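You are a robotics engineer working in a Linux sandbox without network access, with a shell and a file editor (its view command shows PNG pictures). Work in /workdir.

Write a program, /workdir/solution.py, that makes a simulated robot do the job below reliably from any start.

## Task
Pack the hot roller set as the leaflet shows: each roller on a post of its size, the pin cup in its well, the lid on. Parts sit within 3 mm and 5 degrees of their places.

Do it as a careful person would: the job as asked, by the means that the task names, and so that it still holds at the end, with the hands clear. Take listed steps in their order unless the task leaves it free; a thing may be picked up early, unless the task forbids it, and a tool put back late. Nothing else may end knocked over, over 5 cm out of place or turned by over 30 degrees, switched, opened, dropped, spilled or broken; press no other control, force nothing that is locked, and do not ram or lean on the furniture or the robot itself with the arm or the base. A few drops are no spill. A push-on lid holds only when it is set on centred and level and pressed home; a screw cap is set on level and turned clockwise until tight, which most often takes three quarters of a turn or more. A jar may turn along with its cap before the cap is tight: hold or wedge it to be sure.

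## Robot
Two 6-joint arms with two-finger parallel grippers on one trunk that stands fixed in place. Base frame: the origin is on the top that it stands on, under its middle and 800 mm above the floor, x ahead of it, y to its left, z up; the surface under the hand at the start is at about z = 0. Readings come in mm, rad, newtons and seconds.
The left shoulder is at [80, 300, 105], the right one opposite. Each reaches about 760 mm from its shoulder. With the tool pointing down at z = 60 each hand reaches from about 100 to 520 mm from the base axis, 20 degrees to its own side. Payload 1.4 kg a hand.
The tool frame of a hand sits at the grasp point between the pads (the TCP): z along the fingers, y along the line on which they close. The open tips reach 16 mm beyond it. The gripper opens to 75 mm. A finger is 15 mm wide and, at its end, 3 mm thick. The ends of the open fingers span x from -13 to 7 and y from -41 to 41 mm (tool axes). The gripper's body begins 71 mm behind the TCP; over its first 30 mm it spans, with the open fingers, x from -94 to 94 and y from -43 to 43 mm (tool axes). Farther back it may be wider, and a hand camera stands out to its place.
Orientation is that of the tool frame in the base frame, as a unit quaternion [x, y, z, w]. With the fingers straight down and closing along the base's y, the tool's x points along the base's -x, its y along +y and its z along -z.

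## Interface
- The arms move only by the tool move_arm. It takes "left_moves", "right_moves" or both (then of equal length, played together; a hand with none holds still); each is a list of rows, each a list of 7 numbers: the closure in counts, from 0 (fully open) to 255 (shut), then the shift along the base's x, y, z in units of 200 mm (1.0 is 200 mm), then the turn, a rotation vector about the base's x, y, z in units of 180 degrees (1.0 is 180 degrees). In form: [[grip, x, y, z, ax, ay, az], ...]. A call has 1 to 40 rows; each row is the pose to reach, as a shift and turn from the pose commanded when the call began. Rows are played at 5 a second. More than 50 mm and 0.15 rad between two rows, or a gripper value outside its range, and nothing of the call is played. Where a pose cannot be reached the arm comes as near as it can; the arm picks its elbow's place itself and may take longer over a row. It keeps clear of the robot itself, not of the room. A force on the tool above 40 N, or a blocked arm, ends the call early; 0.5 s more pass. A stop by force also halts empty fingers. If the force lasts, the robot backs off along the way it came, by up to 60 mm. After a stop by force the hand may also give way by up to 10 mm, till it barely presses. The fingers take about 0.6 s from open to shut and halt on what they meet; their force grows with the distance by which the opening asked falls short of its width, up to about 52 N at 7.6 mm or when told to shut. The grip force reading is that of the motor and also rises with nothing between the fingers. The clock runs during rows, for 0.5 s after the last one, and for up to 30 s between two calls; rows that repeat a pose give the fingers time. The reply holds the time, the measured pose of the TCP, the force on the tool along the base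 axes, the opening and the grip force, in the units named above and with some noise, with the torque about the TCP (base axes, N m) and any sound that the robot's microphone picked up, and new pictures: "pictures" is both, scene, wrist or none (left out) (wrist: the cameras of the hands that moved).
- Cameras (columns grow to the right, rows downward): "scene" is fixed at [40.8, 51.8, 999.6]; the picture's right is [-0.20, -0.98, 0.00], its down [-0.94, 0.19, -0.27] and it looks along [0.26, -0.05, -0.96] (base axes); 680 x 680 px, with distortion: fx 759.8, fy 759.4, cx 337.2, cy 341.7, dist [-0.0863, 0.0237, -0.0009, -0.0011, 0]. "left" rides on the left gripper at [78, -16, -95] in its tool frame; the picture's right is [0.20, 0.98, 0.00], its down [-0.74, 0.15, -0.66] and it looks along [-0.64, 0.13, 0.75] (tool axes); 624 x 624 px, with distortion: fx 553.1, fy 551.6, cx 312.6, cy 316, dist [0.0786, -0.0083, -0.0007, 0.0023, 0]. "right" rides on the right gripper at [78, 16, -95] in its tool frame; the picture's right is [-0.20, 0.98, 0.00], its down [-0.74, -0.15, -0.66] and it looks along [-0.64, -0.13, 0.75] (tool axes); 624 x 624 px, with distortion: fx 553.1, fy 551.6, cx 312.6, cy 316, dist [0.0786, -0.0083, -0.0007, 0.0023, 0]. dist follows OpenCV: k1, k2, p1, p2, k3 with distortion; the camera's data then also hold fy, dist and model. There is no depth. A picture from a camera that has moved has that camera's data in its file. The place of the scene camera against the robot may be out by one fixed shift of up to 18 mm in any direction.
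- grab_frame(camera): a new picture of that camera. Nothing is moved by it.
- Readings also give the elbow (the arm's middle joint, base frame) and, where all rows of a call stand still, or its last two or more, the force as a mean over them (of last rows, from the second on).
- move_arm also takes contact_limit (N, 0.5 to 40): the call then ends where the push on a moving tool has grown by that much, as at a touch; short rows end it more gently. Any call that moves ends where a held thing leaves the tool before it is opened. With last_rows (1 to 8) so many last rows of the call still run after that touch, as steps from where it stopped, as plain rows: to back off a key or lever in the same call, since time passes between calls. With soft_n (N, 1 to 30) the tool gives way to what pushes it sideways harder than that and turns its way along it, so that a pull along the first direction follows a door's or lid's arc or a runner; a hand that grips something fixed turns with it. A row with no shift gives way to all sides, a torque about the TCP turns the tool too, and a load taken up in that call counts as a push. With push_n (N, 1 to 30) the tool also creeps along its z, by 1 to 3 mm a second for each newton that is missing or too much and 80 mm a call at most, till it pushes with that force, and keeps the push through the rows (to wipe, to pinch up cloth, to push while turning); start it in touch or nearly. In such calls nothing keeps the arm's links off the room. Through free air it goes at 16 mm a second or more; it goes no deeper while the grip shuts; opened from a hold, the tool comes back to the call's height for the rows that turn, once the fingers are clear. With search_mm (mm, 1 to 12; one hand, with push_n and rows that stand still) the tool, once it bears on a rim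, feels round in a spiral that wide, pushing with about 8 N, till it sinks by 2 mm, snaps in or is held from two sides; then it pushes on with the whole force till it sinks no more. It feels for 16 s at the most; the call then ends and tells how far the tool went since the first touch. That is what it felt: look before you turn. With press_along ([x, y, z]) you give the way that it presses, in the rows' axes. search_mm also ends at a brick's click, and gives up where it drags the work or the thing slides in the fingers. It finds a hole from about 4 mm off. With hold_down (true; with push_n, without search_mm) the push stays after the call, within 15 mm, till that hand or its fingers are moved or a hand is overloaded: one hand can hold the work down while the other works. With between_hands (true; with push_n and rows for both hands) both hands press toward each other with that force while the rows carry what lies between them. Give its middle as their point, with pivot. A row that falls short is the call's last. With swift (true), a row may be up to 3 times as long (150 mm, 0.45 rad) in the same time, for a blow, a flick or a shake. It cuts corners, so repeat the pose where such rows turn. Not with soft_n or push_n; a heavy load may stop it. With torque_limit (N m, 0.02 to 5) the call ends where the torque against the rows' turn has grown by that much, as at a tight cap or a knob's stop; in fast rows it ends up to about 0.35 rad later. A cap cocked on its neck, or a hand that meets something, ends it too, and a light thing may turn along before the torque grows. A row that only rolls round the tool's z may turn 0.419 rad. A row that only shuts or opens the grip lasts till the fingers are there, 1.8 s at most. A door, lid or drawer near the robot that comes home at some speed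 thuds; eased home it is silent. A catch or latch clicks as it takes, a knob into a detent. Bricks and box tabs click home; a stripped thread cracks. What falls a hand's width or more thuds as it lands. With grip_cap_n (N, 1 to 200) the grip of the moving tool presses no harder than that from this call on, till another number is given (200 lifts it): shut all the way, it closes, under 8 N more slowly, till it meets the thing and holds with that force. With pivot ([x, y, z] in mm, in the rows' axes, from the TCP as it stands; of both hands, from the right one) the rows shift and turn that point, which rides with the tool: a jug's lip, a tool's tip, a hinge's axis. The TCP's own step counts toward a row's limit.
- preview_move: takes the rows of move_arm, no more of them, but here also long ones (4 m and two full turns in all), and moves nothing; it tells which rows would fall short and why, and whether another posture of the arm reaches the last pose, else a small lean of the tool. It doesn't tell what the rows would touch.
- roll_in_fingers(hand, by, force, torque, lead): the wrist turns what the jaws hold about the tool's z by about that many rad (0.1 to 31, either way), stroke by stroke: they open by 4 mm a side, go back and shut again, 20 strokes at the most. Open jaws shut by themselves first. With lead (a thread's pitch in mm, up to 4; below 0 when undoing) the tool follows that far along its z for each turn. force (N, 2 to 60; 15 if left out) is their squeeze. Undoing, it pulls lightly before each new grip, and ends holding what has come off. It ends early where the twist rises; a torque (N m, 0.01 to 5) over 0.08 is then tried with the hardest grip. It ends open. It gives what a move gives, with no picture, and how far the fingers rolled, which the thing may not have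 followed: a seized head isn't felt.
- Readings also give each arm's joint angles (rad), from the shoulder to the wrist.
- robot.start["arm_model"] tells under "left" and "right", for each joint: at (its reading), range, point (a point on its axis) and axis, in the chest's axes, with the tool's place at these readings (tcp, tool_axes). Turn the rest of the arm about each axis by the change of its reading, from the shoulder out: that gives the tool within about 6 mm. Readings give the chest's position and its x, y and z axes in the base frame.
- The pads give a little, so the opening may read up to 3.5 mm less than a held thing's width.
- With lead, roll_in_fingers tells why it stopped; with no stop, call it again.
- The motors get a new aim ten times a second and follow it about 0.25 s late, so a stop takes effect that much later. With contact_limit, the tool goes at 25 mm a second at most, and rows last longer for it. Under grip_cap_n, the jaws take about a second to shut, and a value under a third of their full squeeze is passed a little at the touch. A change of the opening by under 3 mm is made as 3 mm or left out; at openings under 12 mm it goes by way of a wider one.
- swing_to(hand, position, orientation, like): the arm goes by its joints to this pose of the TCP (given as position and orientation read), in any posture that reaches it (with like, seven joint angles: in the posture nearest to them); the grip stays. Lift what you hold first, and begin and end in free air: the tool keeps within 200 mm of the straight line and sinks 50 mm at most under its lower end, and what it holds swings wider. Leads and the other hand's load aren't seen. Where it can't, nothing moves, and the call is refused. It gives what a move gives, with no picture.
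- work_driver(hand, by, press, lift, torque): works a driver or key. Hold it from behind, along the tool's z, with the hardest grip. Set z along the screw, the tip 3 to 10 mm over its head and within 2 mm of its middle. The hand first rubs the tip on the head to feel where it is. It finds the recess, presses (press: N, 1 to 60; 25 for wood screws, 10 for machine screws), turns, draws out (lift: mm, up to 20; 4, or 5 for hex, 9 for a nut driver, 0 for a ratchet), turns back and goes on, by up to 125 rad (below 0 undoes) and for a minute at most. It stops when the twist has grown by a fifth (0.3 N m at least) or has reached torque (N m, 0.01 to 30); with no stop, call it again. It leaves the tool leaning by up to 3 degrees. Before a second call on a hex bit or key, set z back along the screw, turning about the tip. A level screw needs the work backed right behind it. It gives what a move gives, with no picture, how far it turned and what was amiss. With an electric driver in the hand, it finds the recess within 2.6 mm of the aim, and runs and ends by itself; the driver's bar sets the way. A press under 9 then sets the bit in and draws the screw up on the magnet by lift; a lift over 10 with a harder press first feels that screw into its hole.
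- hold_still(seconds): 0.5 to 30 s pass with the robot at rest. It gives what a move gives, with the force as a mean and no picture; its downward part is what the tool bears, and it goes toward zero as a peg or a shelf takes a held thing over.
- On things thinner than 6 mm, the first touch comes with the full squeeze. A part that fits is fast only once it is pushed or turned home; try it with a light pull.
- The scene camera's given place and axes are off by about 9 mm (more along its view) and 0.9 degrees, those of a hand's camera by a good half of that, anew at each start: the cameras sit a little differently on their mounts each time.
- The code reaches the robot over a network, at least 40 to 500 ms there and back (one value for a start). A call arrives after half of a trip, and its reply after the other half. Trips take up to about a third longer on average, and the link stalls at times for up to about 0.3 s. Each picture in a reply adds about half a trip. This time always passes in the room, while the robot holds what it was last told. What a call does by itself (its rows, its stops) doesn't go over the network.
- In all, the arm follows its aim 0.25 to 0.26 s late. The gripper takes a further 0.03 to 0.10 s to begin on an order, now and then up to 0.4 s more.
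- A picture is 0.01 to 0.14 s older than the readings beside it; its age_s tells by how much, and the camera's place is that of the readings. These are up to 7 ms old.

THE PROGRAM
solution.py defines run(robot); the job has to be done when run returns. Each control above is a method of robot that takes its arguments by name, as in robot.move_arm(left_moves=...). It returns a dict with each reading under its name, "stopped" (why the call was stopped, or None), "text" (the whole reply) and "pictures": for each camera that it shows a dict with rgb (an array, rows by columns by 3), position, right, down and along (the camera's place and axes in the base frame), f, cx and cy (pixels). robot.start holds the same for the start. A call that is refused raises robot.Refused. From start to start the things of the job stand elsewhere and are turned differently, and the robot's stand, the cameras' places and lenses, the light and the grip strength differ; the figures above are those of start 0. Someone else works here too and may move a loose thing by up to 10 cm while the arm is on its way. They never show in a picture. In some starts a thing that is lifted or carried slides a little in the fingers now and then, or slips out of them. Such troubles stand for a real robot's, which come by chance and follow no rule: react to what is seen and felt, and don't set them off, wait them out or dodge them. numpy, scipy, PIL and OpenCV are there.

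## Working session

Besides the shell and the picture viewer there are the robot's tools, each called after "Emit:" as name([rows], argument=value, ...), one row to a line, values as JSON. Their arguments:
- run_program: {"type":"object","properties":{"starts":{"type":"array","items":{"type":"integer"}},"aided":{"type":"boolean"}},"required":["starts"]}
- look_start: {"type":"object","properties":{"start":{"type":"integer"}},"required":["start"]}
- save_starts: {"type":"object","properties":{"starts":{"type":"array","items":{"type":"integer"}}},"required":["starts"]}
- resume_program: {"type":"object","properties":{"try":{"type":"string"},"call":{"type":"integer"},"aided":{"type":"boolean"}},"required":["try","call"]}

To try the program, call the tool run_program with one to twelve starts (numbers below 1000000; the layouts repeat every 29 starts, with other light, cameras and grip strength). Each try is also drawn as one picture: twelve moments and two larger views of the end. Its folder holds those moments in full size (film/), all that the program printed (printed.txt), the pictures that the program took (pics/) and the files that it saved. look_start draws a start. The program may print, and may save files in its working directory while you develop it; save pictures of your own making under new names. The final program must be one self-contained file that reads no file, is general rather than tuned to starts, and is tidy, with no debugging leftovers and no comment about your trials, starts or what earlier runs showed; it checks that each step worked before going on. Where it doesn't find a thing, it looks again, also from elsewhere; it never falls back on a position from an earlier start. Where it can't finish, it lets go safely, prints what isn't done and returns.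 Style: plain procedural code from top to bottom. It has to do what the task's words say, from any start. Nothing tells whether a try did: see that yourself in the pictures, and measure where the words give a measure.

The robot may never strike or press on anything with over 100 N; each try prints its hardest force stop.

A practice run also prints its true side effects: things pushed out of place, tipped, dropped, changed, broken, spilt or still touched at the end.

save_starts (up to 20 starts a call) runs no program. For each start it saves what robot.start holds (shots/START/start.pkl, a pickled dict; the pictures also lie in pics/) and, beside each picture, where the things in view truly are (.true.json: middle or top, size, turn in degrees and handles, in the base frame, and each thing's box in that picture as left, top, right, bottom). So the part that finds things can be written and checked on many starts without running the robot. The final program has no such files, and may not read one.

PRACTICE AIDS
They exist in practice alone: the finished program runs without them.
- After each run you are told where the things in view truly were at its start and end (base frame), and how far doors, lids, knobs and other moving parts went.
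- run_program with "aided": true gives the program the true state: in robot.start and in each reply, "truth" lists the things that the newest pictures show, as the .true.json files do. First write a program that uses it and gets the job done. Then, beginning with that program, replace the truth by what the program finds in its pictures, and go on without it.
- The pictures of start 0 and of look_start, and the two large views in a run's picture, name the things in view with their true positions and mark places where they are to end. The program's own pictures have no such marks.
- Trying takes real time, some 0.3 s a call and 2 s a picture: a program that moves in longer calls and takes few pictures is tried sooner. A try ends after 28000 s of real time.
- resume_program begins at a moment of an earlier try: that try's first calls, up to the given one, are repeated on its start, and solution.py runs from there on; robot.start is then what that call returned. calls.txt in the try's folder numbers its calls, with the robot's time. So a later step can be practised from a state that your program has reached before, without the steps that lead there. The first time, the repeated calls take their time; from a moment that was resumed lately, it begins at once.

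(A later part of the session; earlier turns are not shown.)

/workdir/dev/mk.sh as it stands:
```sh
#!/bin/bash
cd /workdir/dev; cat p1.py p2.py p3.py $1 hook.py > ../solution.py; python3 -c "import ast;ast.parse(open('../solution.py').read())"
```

```bash
cd /workdir/dev; ./mk.sh; cat hook.py; tail -30 /tmp/trace35.txt | cut -c1-220; echo ------; tail -30 /tmp/trace45.txt | cut -c1-220
```

```text
# ---- development hook
import pickle as _pk, time as _tm, traceback as _tb
_LOG, _TR = [], []
np.set_printoptions(precision=1, suppress=True, linewidth=200)
def _t(*a): _TR.append(f"[{len(_LOG)}] " + ' '.join(str(x) for x in a))
def _tw(T): v = to_twist(T); return np.r_[v[:3], np.degrees(v[3:])]
def _strip(r):
    d = {k: v for k, v in r.items() if k != 'pictures'}
    d['pictures'] = {c: {k: v for k, v in p.items() if k != 'rgb'} for c, p in (r.get('pictures') or {}).items()}
    return d
_SNAP = {}
def _snap(): return _pk.dumps({k: v for k, v in vars(S).items() if k != 'robot'})
class _Rob:
    def __init__(s, r): s.r = r; s.start = r.start; s.Refused = r.Refused
    def __getattr__(s, k):
        def f(**a):
            if k == 'grab_frame' or (_LOG and _LOG[-1][0] == 'grab_frame'): _SNAP[len(_LOG)] = _snap()
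            r = getattr(s.r, k)(**a); _LOG.append((k, a, _strip(r)))
            if r.get('stopped'): _t('STOPPED', r['stopped'])
            for l in r['text'].split('\n'):
                if l and k != 'preview_move' and not l.startswith(('time_s', 'left_', 'right_', 'chest', 'taken', 'head pan')) and 'joints allow' not in l: _t('TEXT', l[:200])
            return r
        return f
def _wrap(name, show):
    f = globals()[name]
    def g(*a, **k):
        try: r = f(*a, **k)
        except Setback as e:
            if not getattr(e, 'told', 0): _t('SETBACK in', name, e); e.told = 1
            raise
        show(r, *a, **k); return r
    globals()[name] = g
_FIT = []; _IN_STOCK = []
_ts = take_stock
def take_stock(*a, **k):
    _IN_STOCK.append(1); _ts(*a, **k); _IN_STOCK.clear()
_wrap('fit', lambda r, v, n: _FIT.append((n, r)))
def _m(n, m): return f"{n[0]}{n[-1]}:{m.count}/{m.support:.2f}/{m.weakest:.2f}/{-1 if m.colour is None else m.colour:.1f}".replace('0.', '.')
def _sh_look(v, cam, skip=None):
    _t('look', cam, 'ok', ' '.join(n[0] + n[-1] for n, s in v.shows.items() if s), 'BAD', ' '.join(_m(n, m) for n, m in dict(_FIT).items() if m and v.shows.get(n) is False))
_wrap('look', _sh_look)
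def _sh_follow(r, v, n, *al):
    if al and n != 'case' and (r is False or not _IN_STOCK): _t('follow', n, r, _m(*_FIT[-1]) if _FIT[-1][1] else None, S.frames[n].parent, _tw(S.frames[n].pose) if S.frames[n].parent not in HANDS else _inhand(n))
def _inhand(n):
    T = S.frames[n].pose; z = T[:3, 2]
    return np.r_[T[:3, 3], np.degrees([np.arctan2(z[0], -z[2]), np.arcsin(z[1])]), np.degrees(np.arcsin(T[1, 0])) * (kind_of(n) not in SIZES)]
_wrap('follow', _sh_follow)
def _last(h):
    r = next(r for k, a, r in reversed(_LOG) if h + '_force' in r); return f"F{np.array(r[h + '_force'])} w{r[h + '_gripper_width']} t{r['time_s']}"
def _err(h, g): T = where(h); return np.r_[T[:3, 3] - g[:3, 3], np.degrees(to_twist(inverse(g) @ T)[3:])]
_wrap('glide', lambda r, h, g, *a, **k: _t('  glide', 'PRESS' if k.get('pressing') else '', g[:3, 3], 'err', _err(h, g), _last(h)))
_wrap('travel', lambda r, h, g, *a, **k: _t('travel', h, g[:3, 3], 'err', _err(h, g), _last(h)))
def _sh_settle(r, h, g, tol, point=None, *a):
    p = g[:3, 3] if point is None else point
    _t('  settle', 'err', _tw(pose(-p) @ where(h) @ inverse(g) @ pose(p)), 'sag', np.degrees(S.arms[h].sag), _last(h))
_wrap('settle', _sh_settle)
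_wrap('dip', lambda r, n, home, d: _t('  DIP', _tw(inverse(home) @ where(n)), _last(S.frames[n].parent)))
_wrap('grip', lambda r, h, *a, **k: _t('grip', a, _last(h)))
_wrap('plan', lambda j, n: _t('plan', n, None) if j is None else _t('plan', n, where(n)[:3, 3], j.hand, f'cost {j.cost:.1f} gap {j.gap} pitch {np.degrees(np.arccos(-j.hold[2, 2])):.0f}', None if j.stop_at is None else _tw(j.stop_at)))
_wrap('take_stock', lambda r, v, **k: _t('stock', v.camera, 'missing', ' '.join(n[0] + n[-1] for n in missing()), 'mat' in S.frames, 'packed', _np()))
def _np(): return sum(is_packed(n) for n in THINGS[2:])
_wrap('find', lambda r, v, names: names and any(n in S.frames for n in names) and _t('find', v.camera, ' '.join(f"{n[0]}{n[-1]}{where(n)[:3, 3].round().astype(int).tolist()}{'LYING' * int(where(n)[2, 2] < .5)}".replace(' ', '') for n in names if n in S.frames)))
_wrap('tell_ends', lambda r, n: _t('ENDS', n, where(n)[:3, 2]))
_wrap('recover', lambda r: _t('RECOVERED'))
_wrap('get_bearings', lambda r: _t('SEARCHED'))
_wrap('look_over_case', lambda r, n: None)
_wrap('calibrate', lambda r, n: None)
_wrap('advance', lambda r, n: None)
for _n in ('take', 'seat', 'set_down'): _wrap(_n, lambda r, *a, _n=_n: _t('==', _n, getattr(a[0], 'name', a[0]), r, [held_by(h) for h in HANDS]))
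_run = run
def run(robot):
    t = _tm.process_time()
    try: _run(_Rob(robot))
    except Exception: _t(_tb.format_exc()); print(_tb.format_exc()[-90:])
    finally:
        _t('packed', _np(), 'cpu', round(_tm.process_time() - t), {n: _tw(where(n)).round(1).tolist() for n in ('case', 'cup', 'lid') if n in S.frames})
        print('calls', len(_LOG), 'pics', sum(k == 'grab_frame' for k, a, r in _LOG), 'packed', _np(), 'setbacks', sum('SETBACK' in x for x in _TR))
        open('trace.txt', 'w').write('\n'.join(_TR) + '\n'); _pk.dump((_strip(robot.start), _LOG), open('log.pkl', 'wb'))
        _SNAP[len(_LOG)] = _snap(); __import__('gzip').open('snap.pkl', 'wb').write(_pk.dumps(_SNAP))
[90] SETBACK in advance neither hand can get at what is due: large
[90] RECOVERED
[90] plan large roller 3 None
[91] travel left [365.2 199.1 270.2] err [-0.1 -0.1 -0.  -0.  -0.  -0. ] F[0 0 0] w75.0 t0
[92] stock left camera missing  True packed 2
[92] SETBACK in advance neither hand can get at what is due: large
[92] RECOVERED
[92] plan large roller 3 None
[93] travel left [332.  169.1 267.7] err [-0.1 -0.1 -0.  -0.  -0.  -0. ] F[0 0 0] w75.0 t0
[94] stock left camera missing  True packed 2
[94] SETBACK in advance neither hand can get at what is due: large
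[94] RECOVERED
[94] plan large roller 3 None
[95] travel left [339.2 204.8 284.5] err [-0.1 -0.1 -0.  -0.  -0.  -0. ] F[0 0 0] w75.0 t0
[96] stock left camera missing  True packed 2
[96] SETBACK in advance neither hand can get at what is due: large
[96] RECOVERED
[96] plan large roller 3 None
[97] travel left [344.  197.2 280.6] err [-0.1 -0.1 -0.  -0.  -0.  -0. ] F[0 0 0] w75.0 t0
[98] stock left camera missing  True packed 2
[98] SETBACK in advance neither hand can get at what is due: large
[98] RECOVERED
[98] plan large roller 3 None
[99] travel left [348.3 193.6 278.2] err [-0.1 -0.1 -0.  -0.  -0.  -0. ] F[0 0 0] w75.0 t0
[100] stock left camera missing  True packed 2
[100] SETBACK in advance neither hand can get at what is due: large
[100] RECOVERED
[101] travel left [165.8 591.3 180. ] err [ 0. -0. -0.  0. -0. -0.] F[0 0 0] w75.0 t0
[101] RECOVERED
[101] packed 2 cpu 37 {'case': [303.0, -50.0, 5.0, 0.0, -0.0, -0.0], 'cup': [94.0, 105.0, -0.0, 0.0, -0.0, -115.0], 'lid': [303.0, -315.0, 5.0, -0.0, 0.0, -0.0]}
------
[90] SETBACK in advance neither hand can get at what is due: large
[90] RECOVERED
[90] plan large roller 3 None
[91] travel right [307.   46.9 270.8] err [ 0.1 -0.  -0.   0.  -0.   0. ] F[0 0 0] w75.0 t0
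[92] stock right camera missing  True packed 2
[92] SETBACK in advance neither hand can get at what is due: large
[92] RECOVERED
[92] plan large roller 3 None
[93] travel right [321.6  43.  270.7] err [ 0.1 -0.  -0.   0.  -0.   0. ] F[0 0 0] w75.0 t0
[94] stock right camera missing  True packed 2
[94] SETBACK in advance neither hand can get at what is due: large
[94] RECOVERED
[94] plan large roller 3 None
[95] travel right [349.1  38.1 280.7] err [ 0.1 -0.  -0.   0.  -0.   0. ] F[0 0 0] w75.0 t0
[96] stock right camera missing  True packed 2
[96] SETBACK in advance neither hand can get at what is due: large
[96] RECOVERED
[96] plan large roller 3 None
[97] travel right [335.8  48.1 280.8] err [ 0.1 -0.  -0.   0.  -0.   0. ] F[0 0 0] w75.0 t0
[98] stock right camera missing  True packed 2
[98] SETBACK in advance neither hand can get at what is due: large
[98] RECOVERED
[98] plan large roller 3 None
[99] travel right [352.6  36.7 273.9] err [ 0.1 -0.  -0.   0.  -0.   0. ] F[0 0 0] w75.0 t0
[100] stock right camera missing  True packed 2
[100] SETBACK in advance neither hand can get at what is due: large
[100] RECOVERED
[100] RECOVERED
[102] travel right [ 165.9 -591.3  180. ] err [ 0.  0. -0. -0.  0.  0.] F[0 0 0] w75.0 t0
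[102] packed 2 cpu 36 {'case': [303.0, -50.0, 5.0, 0.0, -0.0, -0.0], 'cup': [181.0, 20.0, 5.0, 0.0, -0.0, -90.0], 'lid': [303.0, -315.0, 5.0, -0.0, 0.0, -0.0]}
```

Emit:
run_program(starts=[127,128,129,130,131,132,133,134,135,136,137,138])

```text
start 127: the program ran to its end; ended at 724 s after 264 calls; force stops 0; side effects: none; picture: runs/044_start127/film.png
truly, at the start (base frame, mm): roller case middle [303.0, -150.0, 52.0], turned -90.0 degrees; large hair roller middle [223.0, 40.0, 36.0], turned -90.0 degrees; large hair roller middle [303.0, 180.0, 36.0], turned -90.0 degrees; large hair roller middle [383.0, 110.0, 36.0], turned -90.0 degrees; medium hair roller middle [114.0, -37.0, 31.0], turned -152.0 degrees; medium hair roller middle [303.0, 40.0, 36.0], turned -90.0 degrees; medium hair roller middle [383.0, 180.0, 36.0], turned -90.0 degrees; small hair roller middle [223.0, 180.0, 36.0], turned -90.0 degrees; small hair roller middle [383.0, 40.0, 36.0], turned -90.0 degrees; small hair roller middle [303.0, 110.0, 36.0], turned -90.0 degrees; pin cup middle [181.0, -80.0, 25.0], turned -180.0 degrees; clear roller lid middle [303.0, -415.0, 58.0], turned -180.0 degrees; grey work mat middle [303.0, -150.0, 3.0], turned -90.0 degrees; roller leaflet middle [567.0, -150.0, 133.0], turned -90.0 degrees; blue shorts middle [271.0, 675.0, -71.0], its own corners (two of the hem, then the upper outer ends) [[262.0, 623.0, -103.0], [379.0, 628.0, -103.0], [393.0, 736.0, -101.0], [244.0, 763.0, -101.0]], the middle of its top edge [349.0, 691.0, -103.0], 18% lying open
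truly, at the end (base frame, mm): roller case middle [303.0, -150.0, 52.0], turned -90.0 degrees; large hair roller middle [347.0, -120.0, 80.0], turned -130.0 degrees; large hair roller middle [347.0, -65.0, 80.0], turned -120.0 degrees; large hair roller middle [347.0, -175.0, 80.0], turned -119.0 degrees; medium hair roller middle [299.0, -120.0, 80.0], turned 149.0 degrees; medium hair roller middle [299.0, -175.0, 80.0], turned -138.0 degrees; medium hair roller middle [299.0, -65.0, 80.0], turned -100.0 degrees; small hair roller middle [257.0, -175.0, 80.0], turned -140.0 degrees; small hair roller middle [257.0, -120.0, 80.0], turned -99.0 degrees; small hair roller middle [257.0, -65.0, 80.0], turned -60.0 degrees; pin cup middle [303.0, -233.0, 69.0], turned -90.0 degrees; clear roller lid middle [304.0, -150.0, 94.0], turned -90.0 degrees; green t-shirt middle [-48.0, 588.0, 48.0], its own corners (two of the hem, then the upper outer ends) [[-44.0, 472.0, 19.0], [-68.0, 603.0, 7.0], [77.0, 496.0, 8.0], [-110.0, 515.0, 7.0]], the middle of its top edge [-19.0, 717.0, 10.0], 13% lying open; polish lid middle [230.0, -790.0, 15.0], turned -90.0 degrees; polish tin middle [230.0, -790.0, 8.0], turned -90.0 degrees; blue shorts middle [271.0, 675.0, -71.0], its own corners (two of the hem, then the upper outer ends) [[262.0, 623.0, -103.0], [379.0, 628.0, -103.0], [393.0, 736.0, -101.0], [244.0, 763.0, -101.0]], the middle of its top edge [349.0, 691.0, -103.0], 18% lying open
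Setback: the cup is not where it was
The set is packed.
calls 264 pics 62 packed 11 setbacks 1

start 128: the program ran to its end; ended at 597 s after 235 calls; force stops 0; side effects: none; picture: runs/044_start128/film.png
truly, at the start (base frame, mm): roller case middle [303.0, -150.0, 52.0], turned -90.0 degrees; large hair roller middle [223.0, 40.0, 36.0], turned -90.0 degrees; large hair roller middle [303.0, 180.0, 36.0], turned -90.0 degrees; large hair roller middle [383.0, 110.0, 36.0], turned -90.0 degrees; medium hair roller middle [70.0, -90.0, 31.0], turned 125.0 degrees; medium hair roller middle [303.0, 40.0, 36.0], turned -90.0 degrees; medium hair roller middle [383.0, 180.0, 36.0], turned -90.0 degrees; small hair roller middle [223.0, 180.0, 36.0], turned -90.0 degrees; small hair roller middle [383.0, 40.0, 36.0], turned -90.0 degrees; small hair roller middle [303.0, 110.0, 36.0], turned -90.0 degrees; pin cup middle [181.0, -80.0, 25.0], turned -180.0 degrees; clear roller lid middle [303.0, -415.0, 58.0], turned -180.0 degrees; grey work mat middle [303.0, -150.0, 3.0], turned -90.0 degrees; roller leaflet middle [567.0, -150.0, 133.0], turned -90.0 degrees; second bench drawer middle [108.0, -308.0, -127.0], slid to 0.0 (shut 0.0, open 340.0)
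truly, at the end (base frame, mm): roller case middle [303.0, -150.0, 52.0], turned -90.0 degrees; large hair roller middle [347.0, -175.0, 80.0], turned -140.0 degrees; large hair roller middle [347.0, -120.0, 80.0], turned -120.0 degrees; large hair roller middle [347.0, -65.0, 80.0], turned -110.0 degrees; medium hair roller middle [299.0, -175.0, 80.0], turned 45.0 degrees; medium hair roller middle [299.0, -120.0, 80.0], turned -110.0 degrees; medium hair roller middle [299.0, -65.0, 80.0], turned -100.0 degrees; small hair roller middle [257.0, -175.0, 80.0], turned -154.0 degrees; small hair roller middle [257.0, -120.0, 80.0], turned -109.0 degrees; small hair roller middle [257.0, -65.0, 80.0], turned -131.0 degrees; pin cup middle [303.0, -233.0, 69.0], turned 90.0 degrees; clear roller lid middle [304.0, -149.0, 94.0], turned -90.0 degrees; polish lid middle [230.0, -790.0, 15.0], turned -90.0 degrees; polish tin middle [230.0, -790.0, 8.0], turned -90.0 degrees; polish dauber middle [220.0, -880.0, 37.0], turned -90.0 degrees; shoe brush middle [325.0, -850.0, 20.0], turned -85.0 degrees
truly, parts that move: second bench drawer slides from 0 (shut) to 340 (open) mm: 0 at the start, 0 to 0 on the way, 0 at the end
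The set is packed.
calls 235 pics 59 packed 11 setbacks 0

start 129: the program ran to its end; ended at 980 s after 355 calls; force stops 0; side effects: none; picture: runs/044_start129/film.png
truly, at the start (base frame, mm): roller case middle [303.0, 0.0, 52.0], turned -90.0 degrees; large hair roller middle [223.0, 190.0, 36.0], turned -90.0 degrees; large hair roller middle [303.0, 330.0, 36.0], turned -90.0 degrees; large hair roller middle [383.0, 260.0, 36.0], turned -90.0 degrees; medium hair roller middle [223.0, 260.0, 36.0], turned -90.0 degrees; medium hair roller middle [303.0, 190.0, 36.0], turned -90.0 degrees; medium hair roller middle [383.0, 330.0, 36.0], turned -90.0 degrees; small hair roller middle [223.0, 330.0, 36.0], turned -90.0 degrees; small hair roller middle [383.0, 190.0, 36.0], turned -90.0 degrees; small hair roller middle [303.0, 260.0, 36.0], turned -90.0 degrees; pin cup middle [181.0, 70.0, 25.0], turned -180.0 degrees; clear roller lid middle [303.0, -265.0, 58.0], turned -180.0 degrees; grey work mat middle [303.0, 0.0, 3.0], turned -90.0 degrees; roller leaflet middle [567.0, 0.0, 133.0], turned -90.0 degrees
truly, at the end (base frame, mm): roller case middle [303.0, 0.0, 52.0], turned -90.0 degrees; large hair roller middle [347.0, -24.0, 80.0], turned -127.0 degrees; large hair roller middle [347.0, 85.0, 80.0], turned -141.0 degrees; large hair roller middle [347.0, 29.0, 80.0], turned -119.0 degrees; medium hair roller middle [299.0, 84.0, 80.0], turned -140.0 degrees; medium hair roller middle [299.0, 30.0, 80.0], turned -90.0 degrees; medium hair roller middle [299.0, -25.0, 80.0], turned -120.0 degrees; small hair roller middle [257.0, 85.0, 80.0], turned 130.0 degrees; small hair roller middle [257.0, 29.0,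 80.0], turned -80.0 degrees; small hair roller middle [257.0, -25.0, 80.0], turned -169.0 degrees; pin cup middle [303.0, -83.0, 69.0], turned 90.0 degrees; clear roller lid middle [303.0, 0.0, 94.0], turned -90.0 degrees; polish lid middle [230.0, -640.0, 15.0], turned -90.0 degrees; polish tin middle [230.0, -640.0, 8.0], turned -90.0 degrees; polish dauber middle [220.0, -730.0, 37.0], turned -90.0 degrees; shoe brush middle [325.0, -700.0, 20.0], turned -85.0 degrees
Setback: the lid is not to be found
Setback: the large roller 1 is not where it was
Setback: the case is not where it was
The set is packed.
calls 355 pics 88 packed 11 setbacks 3

start 130: the program ran to its end; ended at 641 s after 237 calls; force stops 0; side effects: none; picture: runs/044_start130/film.png
truly, at the start (base frame, mm): roller case middle [303.0, -150.0, 52.0], turned -90.0 degrees; large hair roller middle [223.0, 40.0, 36.0], turned -90.0 degrees; large hair roller middle [303.0, 180.0, 36.0], turned -90.0 degrees; large hair roller middle [383.0, 110.0, 36.0], turned -90.0 degrees; medium hair roller middle [223.0, 110.0, 36.0], turned -90.0 degrees; medium hair roller middle [303.0, 40.0, 36.0], turned -90.0 degrees; medium hair roller middle [383.0, 180.0, 36.0], turned -90.0 degrees; small hair roller middle [223.0, 180.0, 36.0], turned -90.0 degrees; small hair roller middle [383.0, 40.0, 36.0], turned -90.0 degrees; small hair roller middle [303.0, 110.0, 36.0], turned -90.0 degrees; pin cup middle [95.0, -37.0, 20.0], turned -162.0 degrees; clear roller lid middle [303.0, -415.0, 58.0], turned -180.0 degrees; grey work mat middle [303.0, -150.0, 3.0], turned -90.0 degrees; roller leaflet middle [567.0, -150.0, 133.0], turned -90.0 degrees
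truly, at the end (base frame, mm): roller case middle [303.0, -150.0, 52.0], turned -90.0 degrees; large hair roller middle [347.0, -120.0, 80.0], turned -140.0 degrees; large hair roller middle [347.0, -65.0, 80.0], turned -110.0 degrees; large hair roller middle [347.0, -175.0, 80.0], turned -116.0 degrees; medium hair roller middle [299.0, -175.0, 80.0], turned -160.0 degrees; medium hair roller middle [299.0, -120.0, 80.0], turned -135.0 degrees; medium hair roller middle [299.0, -65.0, 80.0], turned -100.0 degrees; small hair roller middle [257.0, -175.0, 80.0], turned -153.0 degrees; small hair roller middle [257.0, -120.0, 80.0], turned -110.0 degrees; small hair roller middle [256.0, -65.0, 80.0], turned -60.0 degrees; pin cup middle [304.0, -233.0, 69.0], turned 90.0 degrees; clear roller lid middle [304.0, -149.0, 94.0], turned -90.0 degrees; polish lid middle [230.0, -790.0, 15.0], turned -90.0 degrees; polish tin middle [230.0, -790.0, 8.0], turned -90.0 degrees; polish dauber middle [220.0, -880.0, 37.0], turned -90.0 degrees; shoe brush middle [325.0, -850.0, 20.0], turned -85.0 degrees
The set is packed.
calls 237 pics 59 packed 11 setbacks 0

start 131: the program ran to its end; ended at 601 s after 256 calls; force stops 0; side effects: none; picture: runs/044_start131/film.png
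truly, at the start (base frame, mm): roller case middle [303.0, -150.0, 52.0], turned -90.0 degrees; large hair roller middle [223.0, 40.0, 36.0], turned -90.0 degrees; large hair roller middle [303.0, 180.0, 36.0], turned -90.0 degrees; large hair roller middle [383.0, 110.0, 36.0], turned -90.0 degrees; medium hair roller middle [112.0, 67.0, 31.0], turned 166.0 degrees; medium hair roller middle [303.0, 40.0, 36.0], turned -90.0 degrees; medium hair roller middle [383.0, 180.0, 36.0], turned -90.0 degrees; small hair roller middle [223.0, 180.0, 36.0], turned -90.0 degrees; small hair roller middle [383.0, 40.0, 36.0], turned -90.0 degrees; small hair roller middle [303.0, 110.0, 36.0], turned -90.0 degrees; pin cup middle [117.0, -59.0, 23.0], turned 123.0 degrees; clear roller lid middle [303.0, -415.0, 58.0], turned 180.0 degrees; grey work mat middle [303.0, -150.0, 3.0], turned -90.0 degrees; roller leaflet middle [567.0, -150.0, 133.0], turned -90.0 degrees; second bench drawer middle [108.0, -308.0, -127.0], slid to 0.0 (shut 0.0, open 340.0); first bench drawer middle [108.0, 197.0, -127.0], slid to 0.0 (shut 0.0, open 340.0)
truly, at the end (base frame, mm): roller case middle [303.0, -150.0, 52.0], turned -90.0 degrees; large hair roller middle [347.0, -120.0, 80.0], turned -129.0 degrees; large hair roller middle [347.0, -65.0, 80.0], turned -120.0 degrees; large hair roller middle [347.0, -175.0, 80.0], turned -131.0 degrees; medium hair roller middle [299.0, -120.0, 80.0], turned 106.0 degrees; medium hair roller middle [299.0, -175.0, 80.0], turned -120.0 degrees; medium hair roller middle [299.0, -65.0, 80.0], turned -100.0 degrees; small hair roller middle [257.0, -175.0, 80.0], turned -140.0 degrees; small hair roller middle [257.0, -120.0, 80.0],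 turned -100.0 degrees; small hair roller middle [257.0, -65.0, 80.0], turned -59.0 degrees; pin cup middle [303.0, -234.0, 69.0], turned 90.0 degrees; clear roller lid middle [304.0, -149.0, 94.0], turned -90.0 degrees; polish lid middle [230.0, -790.0, 15.0], turned -90.0 degrees; polish tin middle [230.0, -790.0, 8.0], turned -90.0 degrees; polish dauber middle [220.0, -880.0, 37.0], turned -90.0 degrees; shoe brush middle [325.0, -850.0, 20.0], turned -85.0 degrees
truly, parts that move: second bench drawer slides from 0 (shut) to 340 (open) mm: 0 at the start, 0 to 0 on the way, 0 at the end; first bench drawer slides from 0 (shut) to 340 (open) mm: 0 at the start, 0 to 0 on the way, 0 at the end
The set is packed.
calls 256 pics 64 packed 11 setbacks 0

start 132: the program ran to its end; ended at 588 s after 264 calls; force stops 0; side effects: none; picture: runs/044_start132/film.png
truly, at the start (base frame, mm): roller case middle [303.0, -50.0, 52.0], turned -90.0 degrees; large hair roller middle [223.0, 140.0, 36.0], turned -90.0 degrees; large hair roller middle [303.0, 280.0, 36.0], turned -90.0 degrees; large hair roller middle [383.0, 210.0, 36.0], turned -90.0 degrees; medium hair roller middle [72.0, 50.0, 31.0], turned 132.0 degrees; medium hair roller middle [303.0, 140.0, 36.0], turned -90.0 degrees; medium hair roller middle [383.0, 280.0, 36.0], turned -90.0 degrees; small hair roller middle [223.0, 280.0, 36.0], turned -90.0 degrees; small hair roller middle [383.0, 140.0, 36.0], turned -90.0 degrees; small hair roller middle [303.0, 210.0, 36.0], turned -90.0 degrees; pin cup middle [181.0, 20.0, 25.0], turned -180.0 degrees; clear roller lid middle [303.0, -315.0, 58.0], turned -180.0 degrees; grey work mat middle [303.0, -50.0,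 3.0], turned -90.0 degrees; roller leaflet middle [567.0, -50.0, 133.0], turned -90.0 degrees
truly, at the end (base frame, mm): roller case middle [303.0, -50.0, 52.0], turned -90.0 degrees; large hair roller middle [347.0, 35.0, 80.0], turned -81.0 degrees; large hair roller middle [347.0, -20.0, 80.0], turned -134.0 degrees; large hair roller middle [346.0, -75.0, 80.0], turned -120.0 degrees; medium hair roller middle [299.0, -75.0, 80.0], turned -156.0 degrees; medium hair roller middle [299.0, -20.0, 80.0], turned -72.0 degrees; medium hair roller middle [299.0, 35.0, 80.0], turned -110.0 degrees; small hair roller middle [257.0, 35.0, 80.0], turned 140.0 degrees; small hair roller middle [257.0, -75.0, 80.0], turned -150.0 degrees; small hair roller middle [257.0, -20.0, 80.0], turned -160.0 degrees; pin cup middle [303.0, -134.0, 69.0], turned 90.0 degrees; clear roller lid middle [303.0, -49.0, 94.0], turned -90.0 degrees; polish lid middle [230.0, -690.0, 15.0], turned -90.0 degrees; polish tin middle [230.0, -690.0, 8.0], turned -90.0 degrees; polish dauber middle [220.0, -780.0, 37.0], turned -90.0 degrees; shoe brush middle [325.0, -750.0, 20.0], turned -85.0 degrees
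The set is packed.
calls 264 pics 61 packed 11 setbacks 0

start 133: the program ran to its end; ended at 602 s after 235 calls; force stops 0; side effects: none; picture: runs/044_start133/film.png
truly, at the start (base frame, mm): roller case middle [303.0, -150.0, 52.0], turned -90.0 degrees; large hair roller middle [223.0, 40.0, 36.0], turned -90.0 degrees; large hair roller middle [303.0, 180.0, 36.0], turned -90.0 degrees; large hair roller middle [383.0, 110.0, 36.0], turned -90.0 degrees; medium hair roller middle [223.0, 110.0, 36.0], turned -90.0 degrees; medium hair roller middle [303.0, 40.0, 36.0], turned -90.0 degrees; medium hair roller middle [383.0, 180.0, 36.0], turned -90.0 degrees; small hair roller middle [223.0, 180.0, 36.0], turned -90.0 degrees; small hair roller middle [383.0, 40.0, 36.0], turned -90.0 degrees; small hair roller middle [303.0, 110.0, 36.0], turned -90.0 degrees; pin cup middle [90.0, -35.0, 20.0], turned 26.0 degrees; clear roller lid middle [303.0, -415.0, 58.0], turned -180.0 degrees; grey work mat middle [303.0, -150.0, 3.0], turned -90.0 degrees; roller leaflet middle [567.0, -150.0, 133.0], turned -90.0 degrees; second bench drawer middle [108.0, -308.0, -127.0], slid to 0.0 (shut 0.0, open 340.0); first bench drawer middle [108.0, 197.0, -127.0], slid to 0.0 (shut 0.0, open 340.0)
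truly, at the end (base frame, mm): roller case middle [303.0, -150.0, 52.0], turned -90.0 degrees; large hair roller middle [347.0, -120.0, 80.0], turned -140.0 degrees; large hair roller middle [347.0, -64.0, 80.0], turned -110.0 degrees; large hair roller middle [347.0, -175.0, 80.0], turned -120.0 degrees; medium hair roller middle [299.0, -120.0, 80.0], turned -140.0 degrees; medium hair roller middle [299.0, -175.0, 80.0], turned -139.0 degrees; medium hair roller middle [299.0, -65.0, 80.0], turned -101.0 degrees; small hair roller middle [257.0, -175.0, 80.0], turned -141.0 degrees; small hair roller middle [257.0, -120.0, 80.0], turned -109.0 degrees; small hair roller middle [256.0, -65.0, 80.0], turned -59.0 degrees; pin cup middle [303.0, -233.0, 69.0], turned -90.0 degrees; clear roller lid middle [303.0, -150.0, 94.0], turned -90.0 degrees; polish lid middle [230.0, -790.0, 15.0], turned -90.0 degrees; polish tin middle [230.0, -790.0, 8.0], turned -90.0 degrees; polish dauber middle [220.0, -880.0, 37.0], turned -90.0 degrees; shoe brush middle [325.0, -850.0, 20.0], turned -85.0 degrees
truly, parts that move: second bench drawer slides from 0 (shut) to 340 (open) mm: 0 at the start, 0 to 0 on the way, 0 at the end; first bench drawer slides from 0 (shut) to 340 (open) mm: 0 at the start, 0 to 0 on the way, 0 at the end
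The set is packed.
calls 235 pics 59 packed 11 setbacks 0

start 134: the program ran to its end; ended at 617 s after 269 calls; force stops 0; side effects: none; picture: runs/044_start134/film.png
truly, at the start (base frame, mm): roller case middle [305.0, -161.0, 52.0], turned -90.0 degrees; large hair roller middle [225.0, 29.0, 36.0], turned -90.0 degrees; large hair roller middle [305.0, 169.0, 36.0], turned -90.0 degrees; large hair roller middle [385.0, 99.0, 36.0], turned -90.0 degrees; medium hair roller middle [76.0, 52.0, 31.0], turned 142.0 degrees; medium hair roller middle [305.0, 29.0, 36.0], turned -90.0 degrees; medium hair roller middle [385.0, 169.0, 36.0], turned -90.0 degrees; small hair roller middle [225.0, 169.0, 36.0], turned -90.0 degrees; small hair roller middle [385.0, 29.0, 36.0], turned -90.0 degrees; small hair roller middle [305.0, 99.0, 36.0], turned -90.0 degrees; pin cup middle [112.0, -23.0, 20.0], turned 37.0 degrees; clear roller lid middle [305.0, -426.0, 58.0], turned 180.0 degrees; grey work mat middle [305.0, -161.0, 3.0], turned -90.0 degrees; roller leaflet middle [567.0, -150.0, 133.0], turned -90.0 degrees; blue shorts middle [271.0, 675.0, -71.0], its own corners (two of the hem, then the upper outer ends) [[262.0, 623.0, -103.0], [379.0, 628.0, -103.0], [393.0, 736.0, -101.0], [244.0, 763.0, -101.0]], the middle of its top edge [349.0, 691.0, -103.0], 18% lying open
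truly, at the end (base frame, mm): roller case middle [305.0, -161.0, 52.0], turned -90.0 degrees; large hair roller middle [349.0, -132.0, 80.0], turned -140.0 degrees; large hair roller middle [349.0, -77.0, 80.0], turned -110.0 degrees; large hair roller middle [349.0, -187.0, 80.0], turned -120.0 degrees; medium hair roller middle [301.0, -186.0, 80.0], turned 82.0 degrees; medium hair roller middle [301.0, -132.0, 80.0], turned -110.0 degrees; medium hair roller middle [301.0, -76.0, 80.0], turned -100.0 degrees; small hair roller middle [259.0, -186.0, 80.0], turned -159.0 degrees; small hair roller middle [259.0, -132.0, 80.0], turned -129.0 degrees; small hair roller middle [259.0, -77.0, 80.0], turned -150.0 degrees; pin cup middle [305.0, -245.0, 69.0], turned -90.0 degrees; clear roller lid middle [306.0, -161.0, 94.0], turned -90.0 degrees; green t-shirt middle [-48.0, 588.0, 48.0], its own corners (two of the hem, then the upper outer ends) [[-44.0, 472.0, 19.0], [-68.0, 603.0, 7.0], [77.0, 496.0, 8.0], [-110.0, 515.0, 7.0]], the middle of its top edge [-19.0, 717.0, 10.0], 13% lying open; polish lid middle [230.0, -790.0, 15.0], turned -90.0 degrees; polish tin middle [230.0, -790.0, 8.0], turned -90.0 degrees; blue shorts middle [271.0, 675.0, -71.0], its own corners (two of the hem, then the upper outer ends) [[262.0, 623.0, -103.0], [379.0, 628.0, -103.0], [393.0, 736.0, -101.0], [244.0, 763.0, -101.0]], the middle of its top edge [349.0, 691.0, -103.0], 18% lying open
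The set is packed.
calls 269 pics 67 packed 11 setbacks 0

start 135: the program ran to its end; ended at 866 s after 345 calls; force stops 0; side effects: none; picture: runs/044_start135/film.png
truly, at the start (base frame, mm): roller case middle [303.0, 50.0, 52.0], turned -90.0 degrees; large hair roller middle [223.0, 240.0, 36.0], turned -90.0 degrees; large hair roller middle [303.0, 380.0, 36.0], turned -90.0 degrees; large hair roller middle [383.0, 310.0, 36.0], turned -90.0 degrees; medium hair roller middle [45.0, 155.0, 31.0], turned -122.0 degrees; medium hair roller middle [303.0, 240.0, 36.0], turned -90.0 degrees; medium hair roller middle [383.0, 380.0, 36.0], turned -90.0 degrees; small hair roller middle [223.0, 380.0, 36.0], turned -90.0 degrees; small hair roller middle [383.0, 240.0, 36.0], turned -90.0 degrees; small hair roller middle [303.0, 310.0, 36.0], turned -90.0 degrees; pin cup middle [119.0, 118.0, 23.0], turned 80.0 degrees; clear roller lid middle [303.0, -215.0, 58.0], turned 180.0 degrees; grey work mat middle [303.0, 50.0, 3.0], turned -90.0 degrees; roller leaflet middle [567.0, 50.0, 133.0], turned -90.0 degrees; polish lid middle [230.0, -590.0, 15.0], turned -90.0 degrees; polish tin middle [230.0, -590.0, 8.0], turned -90.0 degrees
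truly, at the end (base frame, mm): roller case middle [303.0, 50.0, 52.0], turned -90.0 degrees; large hair roller middle [347.0, 135.0, 80.0], turned -135.0 degrees; large hair roller middle [347.0, 80.0, 80.0], turned -150.0 degrees; large hair roller middle [347.0, 25.0, 80.0], turned -130.0 degrees; medium hair roller middle [299.0, 80.0, 80.0], turned -172.0 degrees; medium hair roller middle [299.0, 25.0, 80.0], turned -101.0 degrees; medium hair roller middle [299.0, 135.0, 80.0], turned -101.0 degrees; small hair roller middle [257.0, 80.0, 80.0], turned -160.0 degrees; small hair roller middle [257.0, 25.0, 80.0], turned -90.0 degrees; small hair roller middle [257.0, 135.0, 80.0], turned -91.0 degrees; pin cup middle [303.0, -34.0, 69.0], turned -90.0 degrees; clear roller lid middle [302.0, 51.0, 94.0], turned -90.0 degrees; polish lid middle [230.0, -590.0, 15.0], turned -90.0 degrees; polish dauber middle [220.0, -680.0, 37.0], turned -90.0 degrees; shoe brush middle [325.0, -650.0, 20.0], turned -85.0 degrees; laced boot middle [526.0, -713.0, 118.0], turned 0.0 degrees
Setback: out of reach
Setback: out of reach
Setback: something is in the way of the right hand
Setback: something is in the way of the right hand
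Setback: something is in the way of the right hand
The set is packed.
calls 345 pics 80 packed 11 setbacks 5

start 136: the program ran to its end; ended at 704 s after 261 calls; force stops 0; side effects: none; picture: runs/044_start136/film.png
truly, at the start (base frame, mm): roller case middle [303.0, -150.0, 52.0], turned -90.0 degrees; large hair roller middle [223.0, 40.0, 36.0], turned -90.0 degrees; large hair roller middle [303.0, 180.0, 36.0], turned -90.0 degrees; large hair roller middle [383.0, 110.0, 36.0], turned -90.0 degrees; medium hair roller middle [223.0, 110.0, 36.0], turned -90.0 degrees; medium hair roller middle [303.0, 40.0, 36.0], turned -90.0 degrees; medium hair roller middle [383.0, 180.0, 36.0], turned -90.0 degrees; small hair roller middle [223.0, 180.0, 36.0], turned -90.0 degrees; small hair roller middle [383.0, 40.0, 36.0], turned -90.0 degrees; small hair roller middle [303.0, 110.0, 36.0], turned -90.0 degrees; pin cup middle [181.0, -80.0, 25.0], turned -180.0 degrees; clear roller lid middle [303.0, -415.0, 58.0], turned -180.0 degrees; grey work mat middle [303.0, -150.0, 3.0], turned -90.0 degrees; roller leaflet middle [567.0, -150.0, 133.0], turned -90.0 degrees; second bench drawer middle [108.0, -308.0, -127.0], slid to 0.0 (shut 0.0, open 340.0); first bench drawer middle [108.0, 197.0, -127.0], slid to 0.0 (shut 0.0, open 340.0)
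truly, at the end (base frame, mm): roller case middle [303.0, -150.0, 52.0], turned -90.0 degrees; large hair roller middle [347.0, -119.0, 80.0], turned -140.0 degrees; large hair roller middle [347.0, -65.0, 80.0], turned -157.0 degrees; large hair roller middle [347.0, -175.0, 80.0], turned -119.0 degrees; medium hair roller middle [299.0, -120.0, 80.0], turned -160.0 degrees; medium hair roller middle [299.0, -175.0, 80.0], turned -136.0 degrees; medium hair roller middle [299.0, -65.0, 80.0], turned -104.0 degrees; small hair roller middle [257.0, -175.0, 80.0], turned -143.0 degrees; small hair roller middle [257.0, -120.0, 80.0], turned -90.0 degrees; small hair roller middle [257.0, -65.0, 80.0], turned -60.0 degrees; pin cup middle [303.0, -234.0, 69.0], turned 90.0 degrees; clear roller lid middle [304.0, -149.0, 94.0], turned -90.0 degrees; green t-shirt middle [-48.0, 588.0, 48.0], its own corners (two of the hem, then the upper outer ends) [[-44.0, 472.0, 19.0], [-68.0, 603.0, 7.0], [77.0, 496.0, 8.0], [-110.0, 515.0, 7.0]], the middle of its top edge [-19.0, 717.0, 10.0], 13% lying open; polish lid middle [230.0, -790.0, 15.0], turned -90.0 degrees; polish tin middle [230.0, -790.0, 8.0], turned -90.0 degrees; polish dauber middle [220.0, -880.0, 37.0], turned -90.0 degrees
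truly, parts that move: second bench drawer slides from 0 (shut) to 340 (open) mm: 0 at the start, 0 to 0 on the way, 0 at the end; first bench drawer slides from 0 (shut) to 340 (open) mm: 0 at the start, 0 to 0 on the way, 0 at the end
Setback: the large roller 3 is not where it was
The set is packed.
calls 261 pics 65 packed 11 setbacks 1

start 137: the program ran to its end; ended at 595 s after 239 calls; force stops 0; side effects: none; picture: runs/044_start137/film.png
truly, at the start (base frame, mm): roller case middle [303.0, -150.0, 52.0], turned -90.0 degrees; large hair roller middle [223.0, 40.0, 36.0], turned -90.0 degrees; large hair roller middle [303.0, 180.0, 36.0], turned -90.0 degrees; large hair roller middle [383.0, 110.0, 36.0], turned -90.0 degrees; medium hair roller middle [84.0, 16.0, 31.0], turned 15.0 degrees; medium hair roller middle [303.0, 40.0, 36.0], turned -90.0 degrees; medium hair roller middle [383.0, 180.0, 36.0], turned -90.0 degrees; small hair roller middle [223.0, 180.0, 36.0], turned -90.0 degrees; small hair roller middle [383.0, 40.0, 36.0], turned -90.0 degrees; small hair roller middle [303.0, 110.0, 36.0], turned -90.0 degrees; pin cup middle [181.0, -80.0, 25.0], turned -180.0 degrees; clear roller lid middle [303.0, -415.0, 58.0], turned -180.0 degrees; grey work mat middle [303.0, -150.0, 3.0], turned -90.0 degrees; roller leaflet middle [572.0, -147.0, 133.0], turned -90.0 degrees; second bench drawer middle [108.0, -308.0, -127.0], slid to 0.0 (shut 0.0, open 340.0); first bench drawer middle [108.0, 197.0, -127.0], slid to 0.0 (shut 0.0, open 340.0)
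truly, at the end (base frame, mm): roller case middle [303.0, -150.0, 52.0], turned -90.0 degrees; large hair roller middle [347.0, -120.0, 80.0], turned -129.0 degrees; large hair roller middle [347.0, -65.0, 80.0], turned -109.0 degrees; large hair roller middle [347.0, -175.0, 80.0], turned -119.0 degrees; medium hair roller middle [299.0, -175.0, 80.0], turned -54.0 degrees; medium hair roller middle [299.0, -120.0, 80.0], turned -137.0 degrees; medium hair roller middle [299.0, -65.0, 80.0], turned -100.0 degrees; small hair roller middle [257.0, -175.0, 80.0], turned -151.0 degrees; small hair roller middle [257.0, -65.0, 80.0], turned -18.0 degrees; small hair roller middle [257.0, -120.0, 80.0], turned -149.0 degrees; pin cup middle [304.0, -234.0, 69.0], turned 90.0 degrees; clear roller lid middle [303.0, -150.0, 94.0], turned -90.0 degrees; polish lid middle [230.0, -790.0, 15.0], turned -90.0 degrees; polish tin middle [230.0, -790.0, 8.0], turned -90.0 degrees; polish dauber middle [220.0, -880.0, 37.0], turned -90.0 degrees; shoe brush middle [325.0, -850.0, 20.0], turned -85.0 degrees
truly, parts that move: second bench drawer slides from 0 (shut) to 340 (open) mm: 0 at the start, 0 to 0 on the way, 0 at the end; first bench drawer slides from 0 (shut) to 340 (open) mm: 0 at the start, 0 to 0 on the way, 0 at the end; third bench drawer slides from 0 (shut) to 340 (open) mm: 0 at the start, 0 to 0 on the way, 0 at the end
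The set is packed.
calls 239 pics 59 packed 11 setbacks 0

start 138: the program ran to its end; ended at 844 s after 296 calls; force stops 0; side effects: none; picture: runs/044_start138/film.png
truly, at the start (base frame, mm): roller case middle [303.0, -100.0, 52.0], turned -90.0 degrees; large hair roller middle [223.0, 90.0, 36.0], turned -90.0 degrees; large hair roller middle [303.0, 230.0, 36.0], turned -90.0 degrees; large hair roller middle [383.0, 160.0, 36.0], turned -90.0 degrees; medium hair roller middle [84.0, 27.0, 31.0], turned 126.0 degrees; medium hair roller middle [303.0, 90.0, 36.0], turned -90.0 degrees; medium hair roller middle [383.0, 230.0, 36.0], turned -90.0 degrees; small hair roller middle [223.0, 230.0, 36.0], turned -90.0 degrees; small hair roller middle [383.0, 90.0, 36.0], turned -90.0 degrees; small hair roller middle [303.0, 160.0, 36.0], turned -90.0 degrees; pin cup middle [181.0, -30.0, 25.0], turned -180.0 degrees; clear roller lid middle [303.0, -365.0, 58.0], turned -180.0 degrees; grey work mat middle [303.0, -100.0, 3.0], turned -90.0 degrees; roller leaflet middle [567.0, -100.0, 133.0], turned -90.0 degrees; first bench drawer middle [108.0, 247.0, -127.0], slid to 0.0 (shut 0.0, open 340.0); second bench drawer middle [108.0, -258.0, -127.0], slid to 0.0 (shut 0.0, open 340.0)
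truly, at the end (base frame, mm): roller case middle [303.0, -100.0, 52.0], turned -90.0 degrees; large hair roller middle [347.0, -125.0, 80.0], turned -150.0 degrees; large hair roller middle [347.0, -15.0, 80.0], turned -130.0 degrees; large hair roller middle [347.0, -70.0, 80.0], turned -120.0 degrees; medium hair roller middle [299.0, -70.0, 80.0], turned 176.0 degrees; medium hair roller middle [299.0, -125.0, 80.0], turned -140.0 degrees; medium hair roller middle [299.0, -15.0, 80.0], turned -100.0 degrees; small hair roller middle [257.0, -15.0, 80.0], turned -50.0 degrees; small hair roller middle [257.0, -125.0, 80.0], turned -90.0 degrees; small hair roller middle [257.0, -70.0, 80.0], turned -150.0 degrees; pin cup middle [303.0, -183.0, 69.0], turned 90.0 degrees; clear roller lid middle [304.0, -99.0, 94.0], turned -90.0 degrees; polish lid middle [230.0, -740.0, 15.0], turned -90.0 degrees; polish tin middle [230.0, -740.0, 8.0], turned -90.0 degrees; green t-shirt middle [-48.0, 638.0, 48.0], its own corners (two of the hem, then the upper outer ends) [[-44.0, 522.0, 19.0], [-68.0, 653.0, 7.0], [77.0, 546.0, 8.0], [-110.0, 565.0, 7.0]], the middle of its top edge [-19.0, 767.0, 10.0], 13% lying open; polish dauber middle [220.0, -830.0, 37.0], turned -90.0 degrees
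truly, parts that move: first bench drawer slides from 0 (shut) to 340 (open) mm: 0 at the start, 0 to 0 on the way, 0 at the end; second bench drawer slides from 0 (shut) to 340 (open) mm: 0 at the start, 0 to 0 on the way, 0 at the end
The set is packed.
calls 296 pics 71 packed 11 setbacks 0
```

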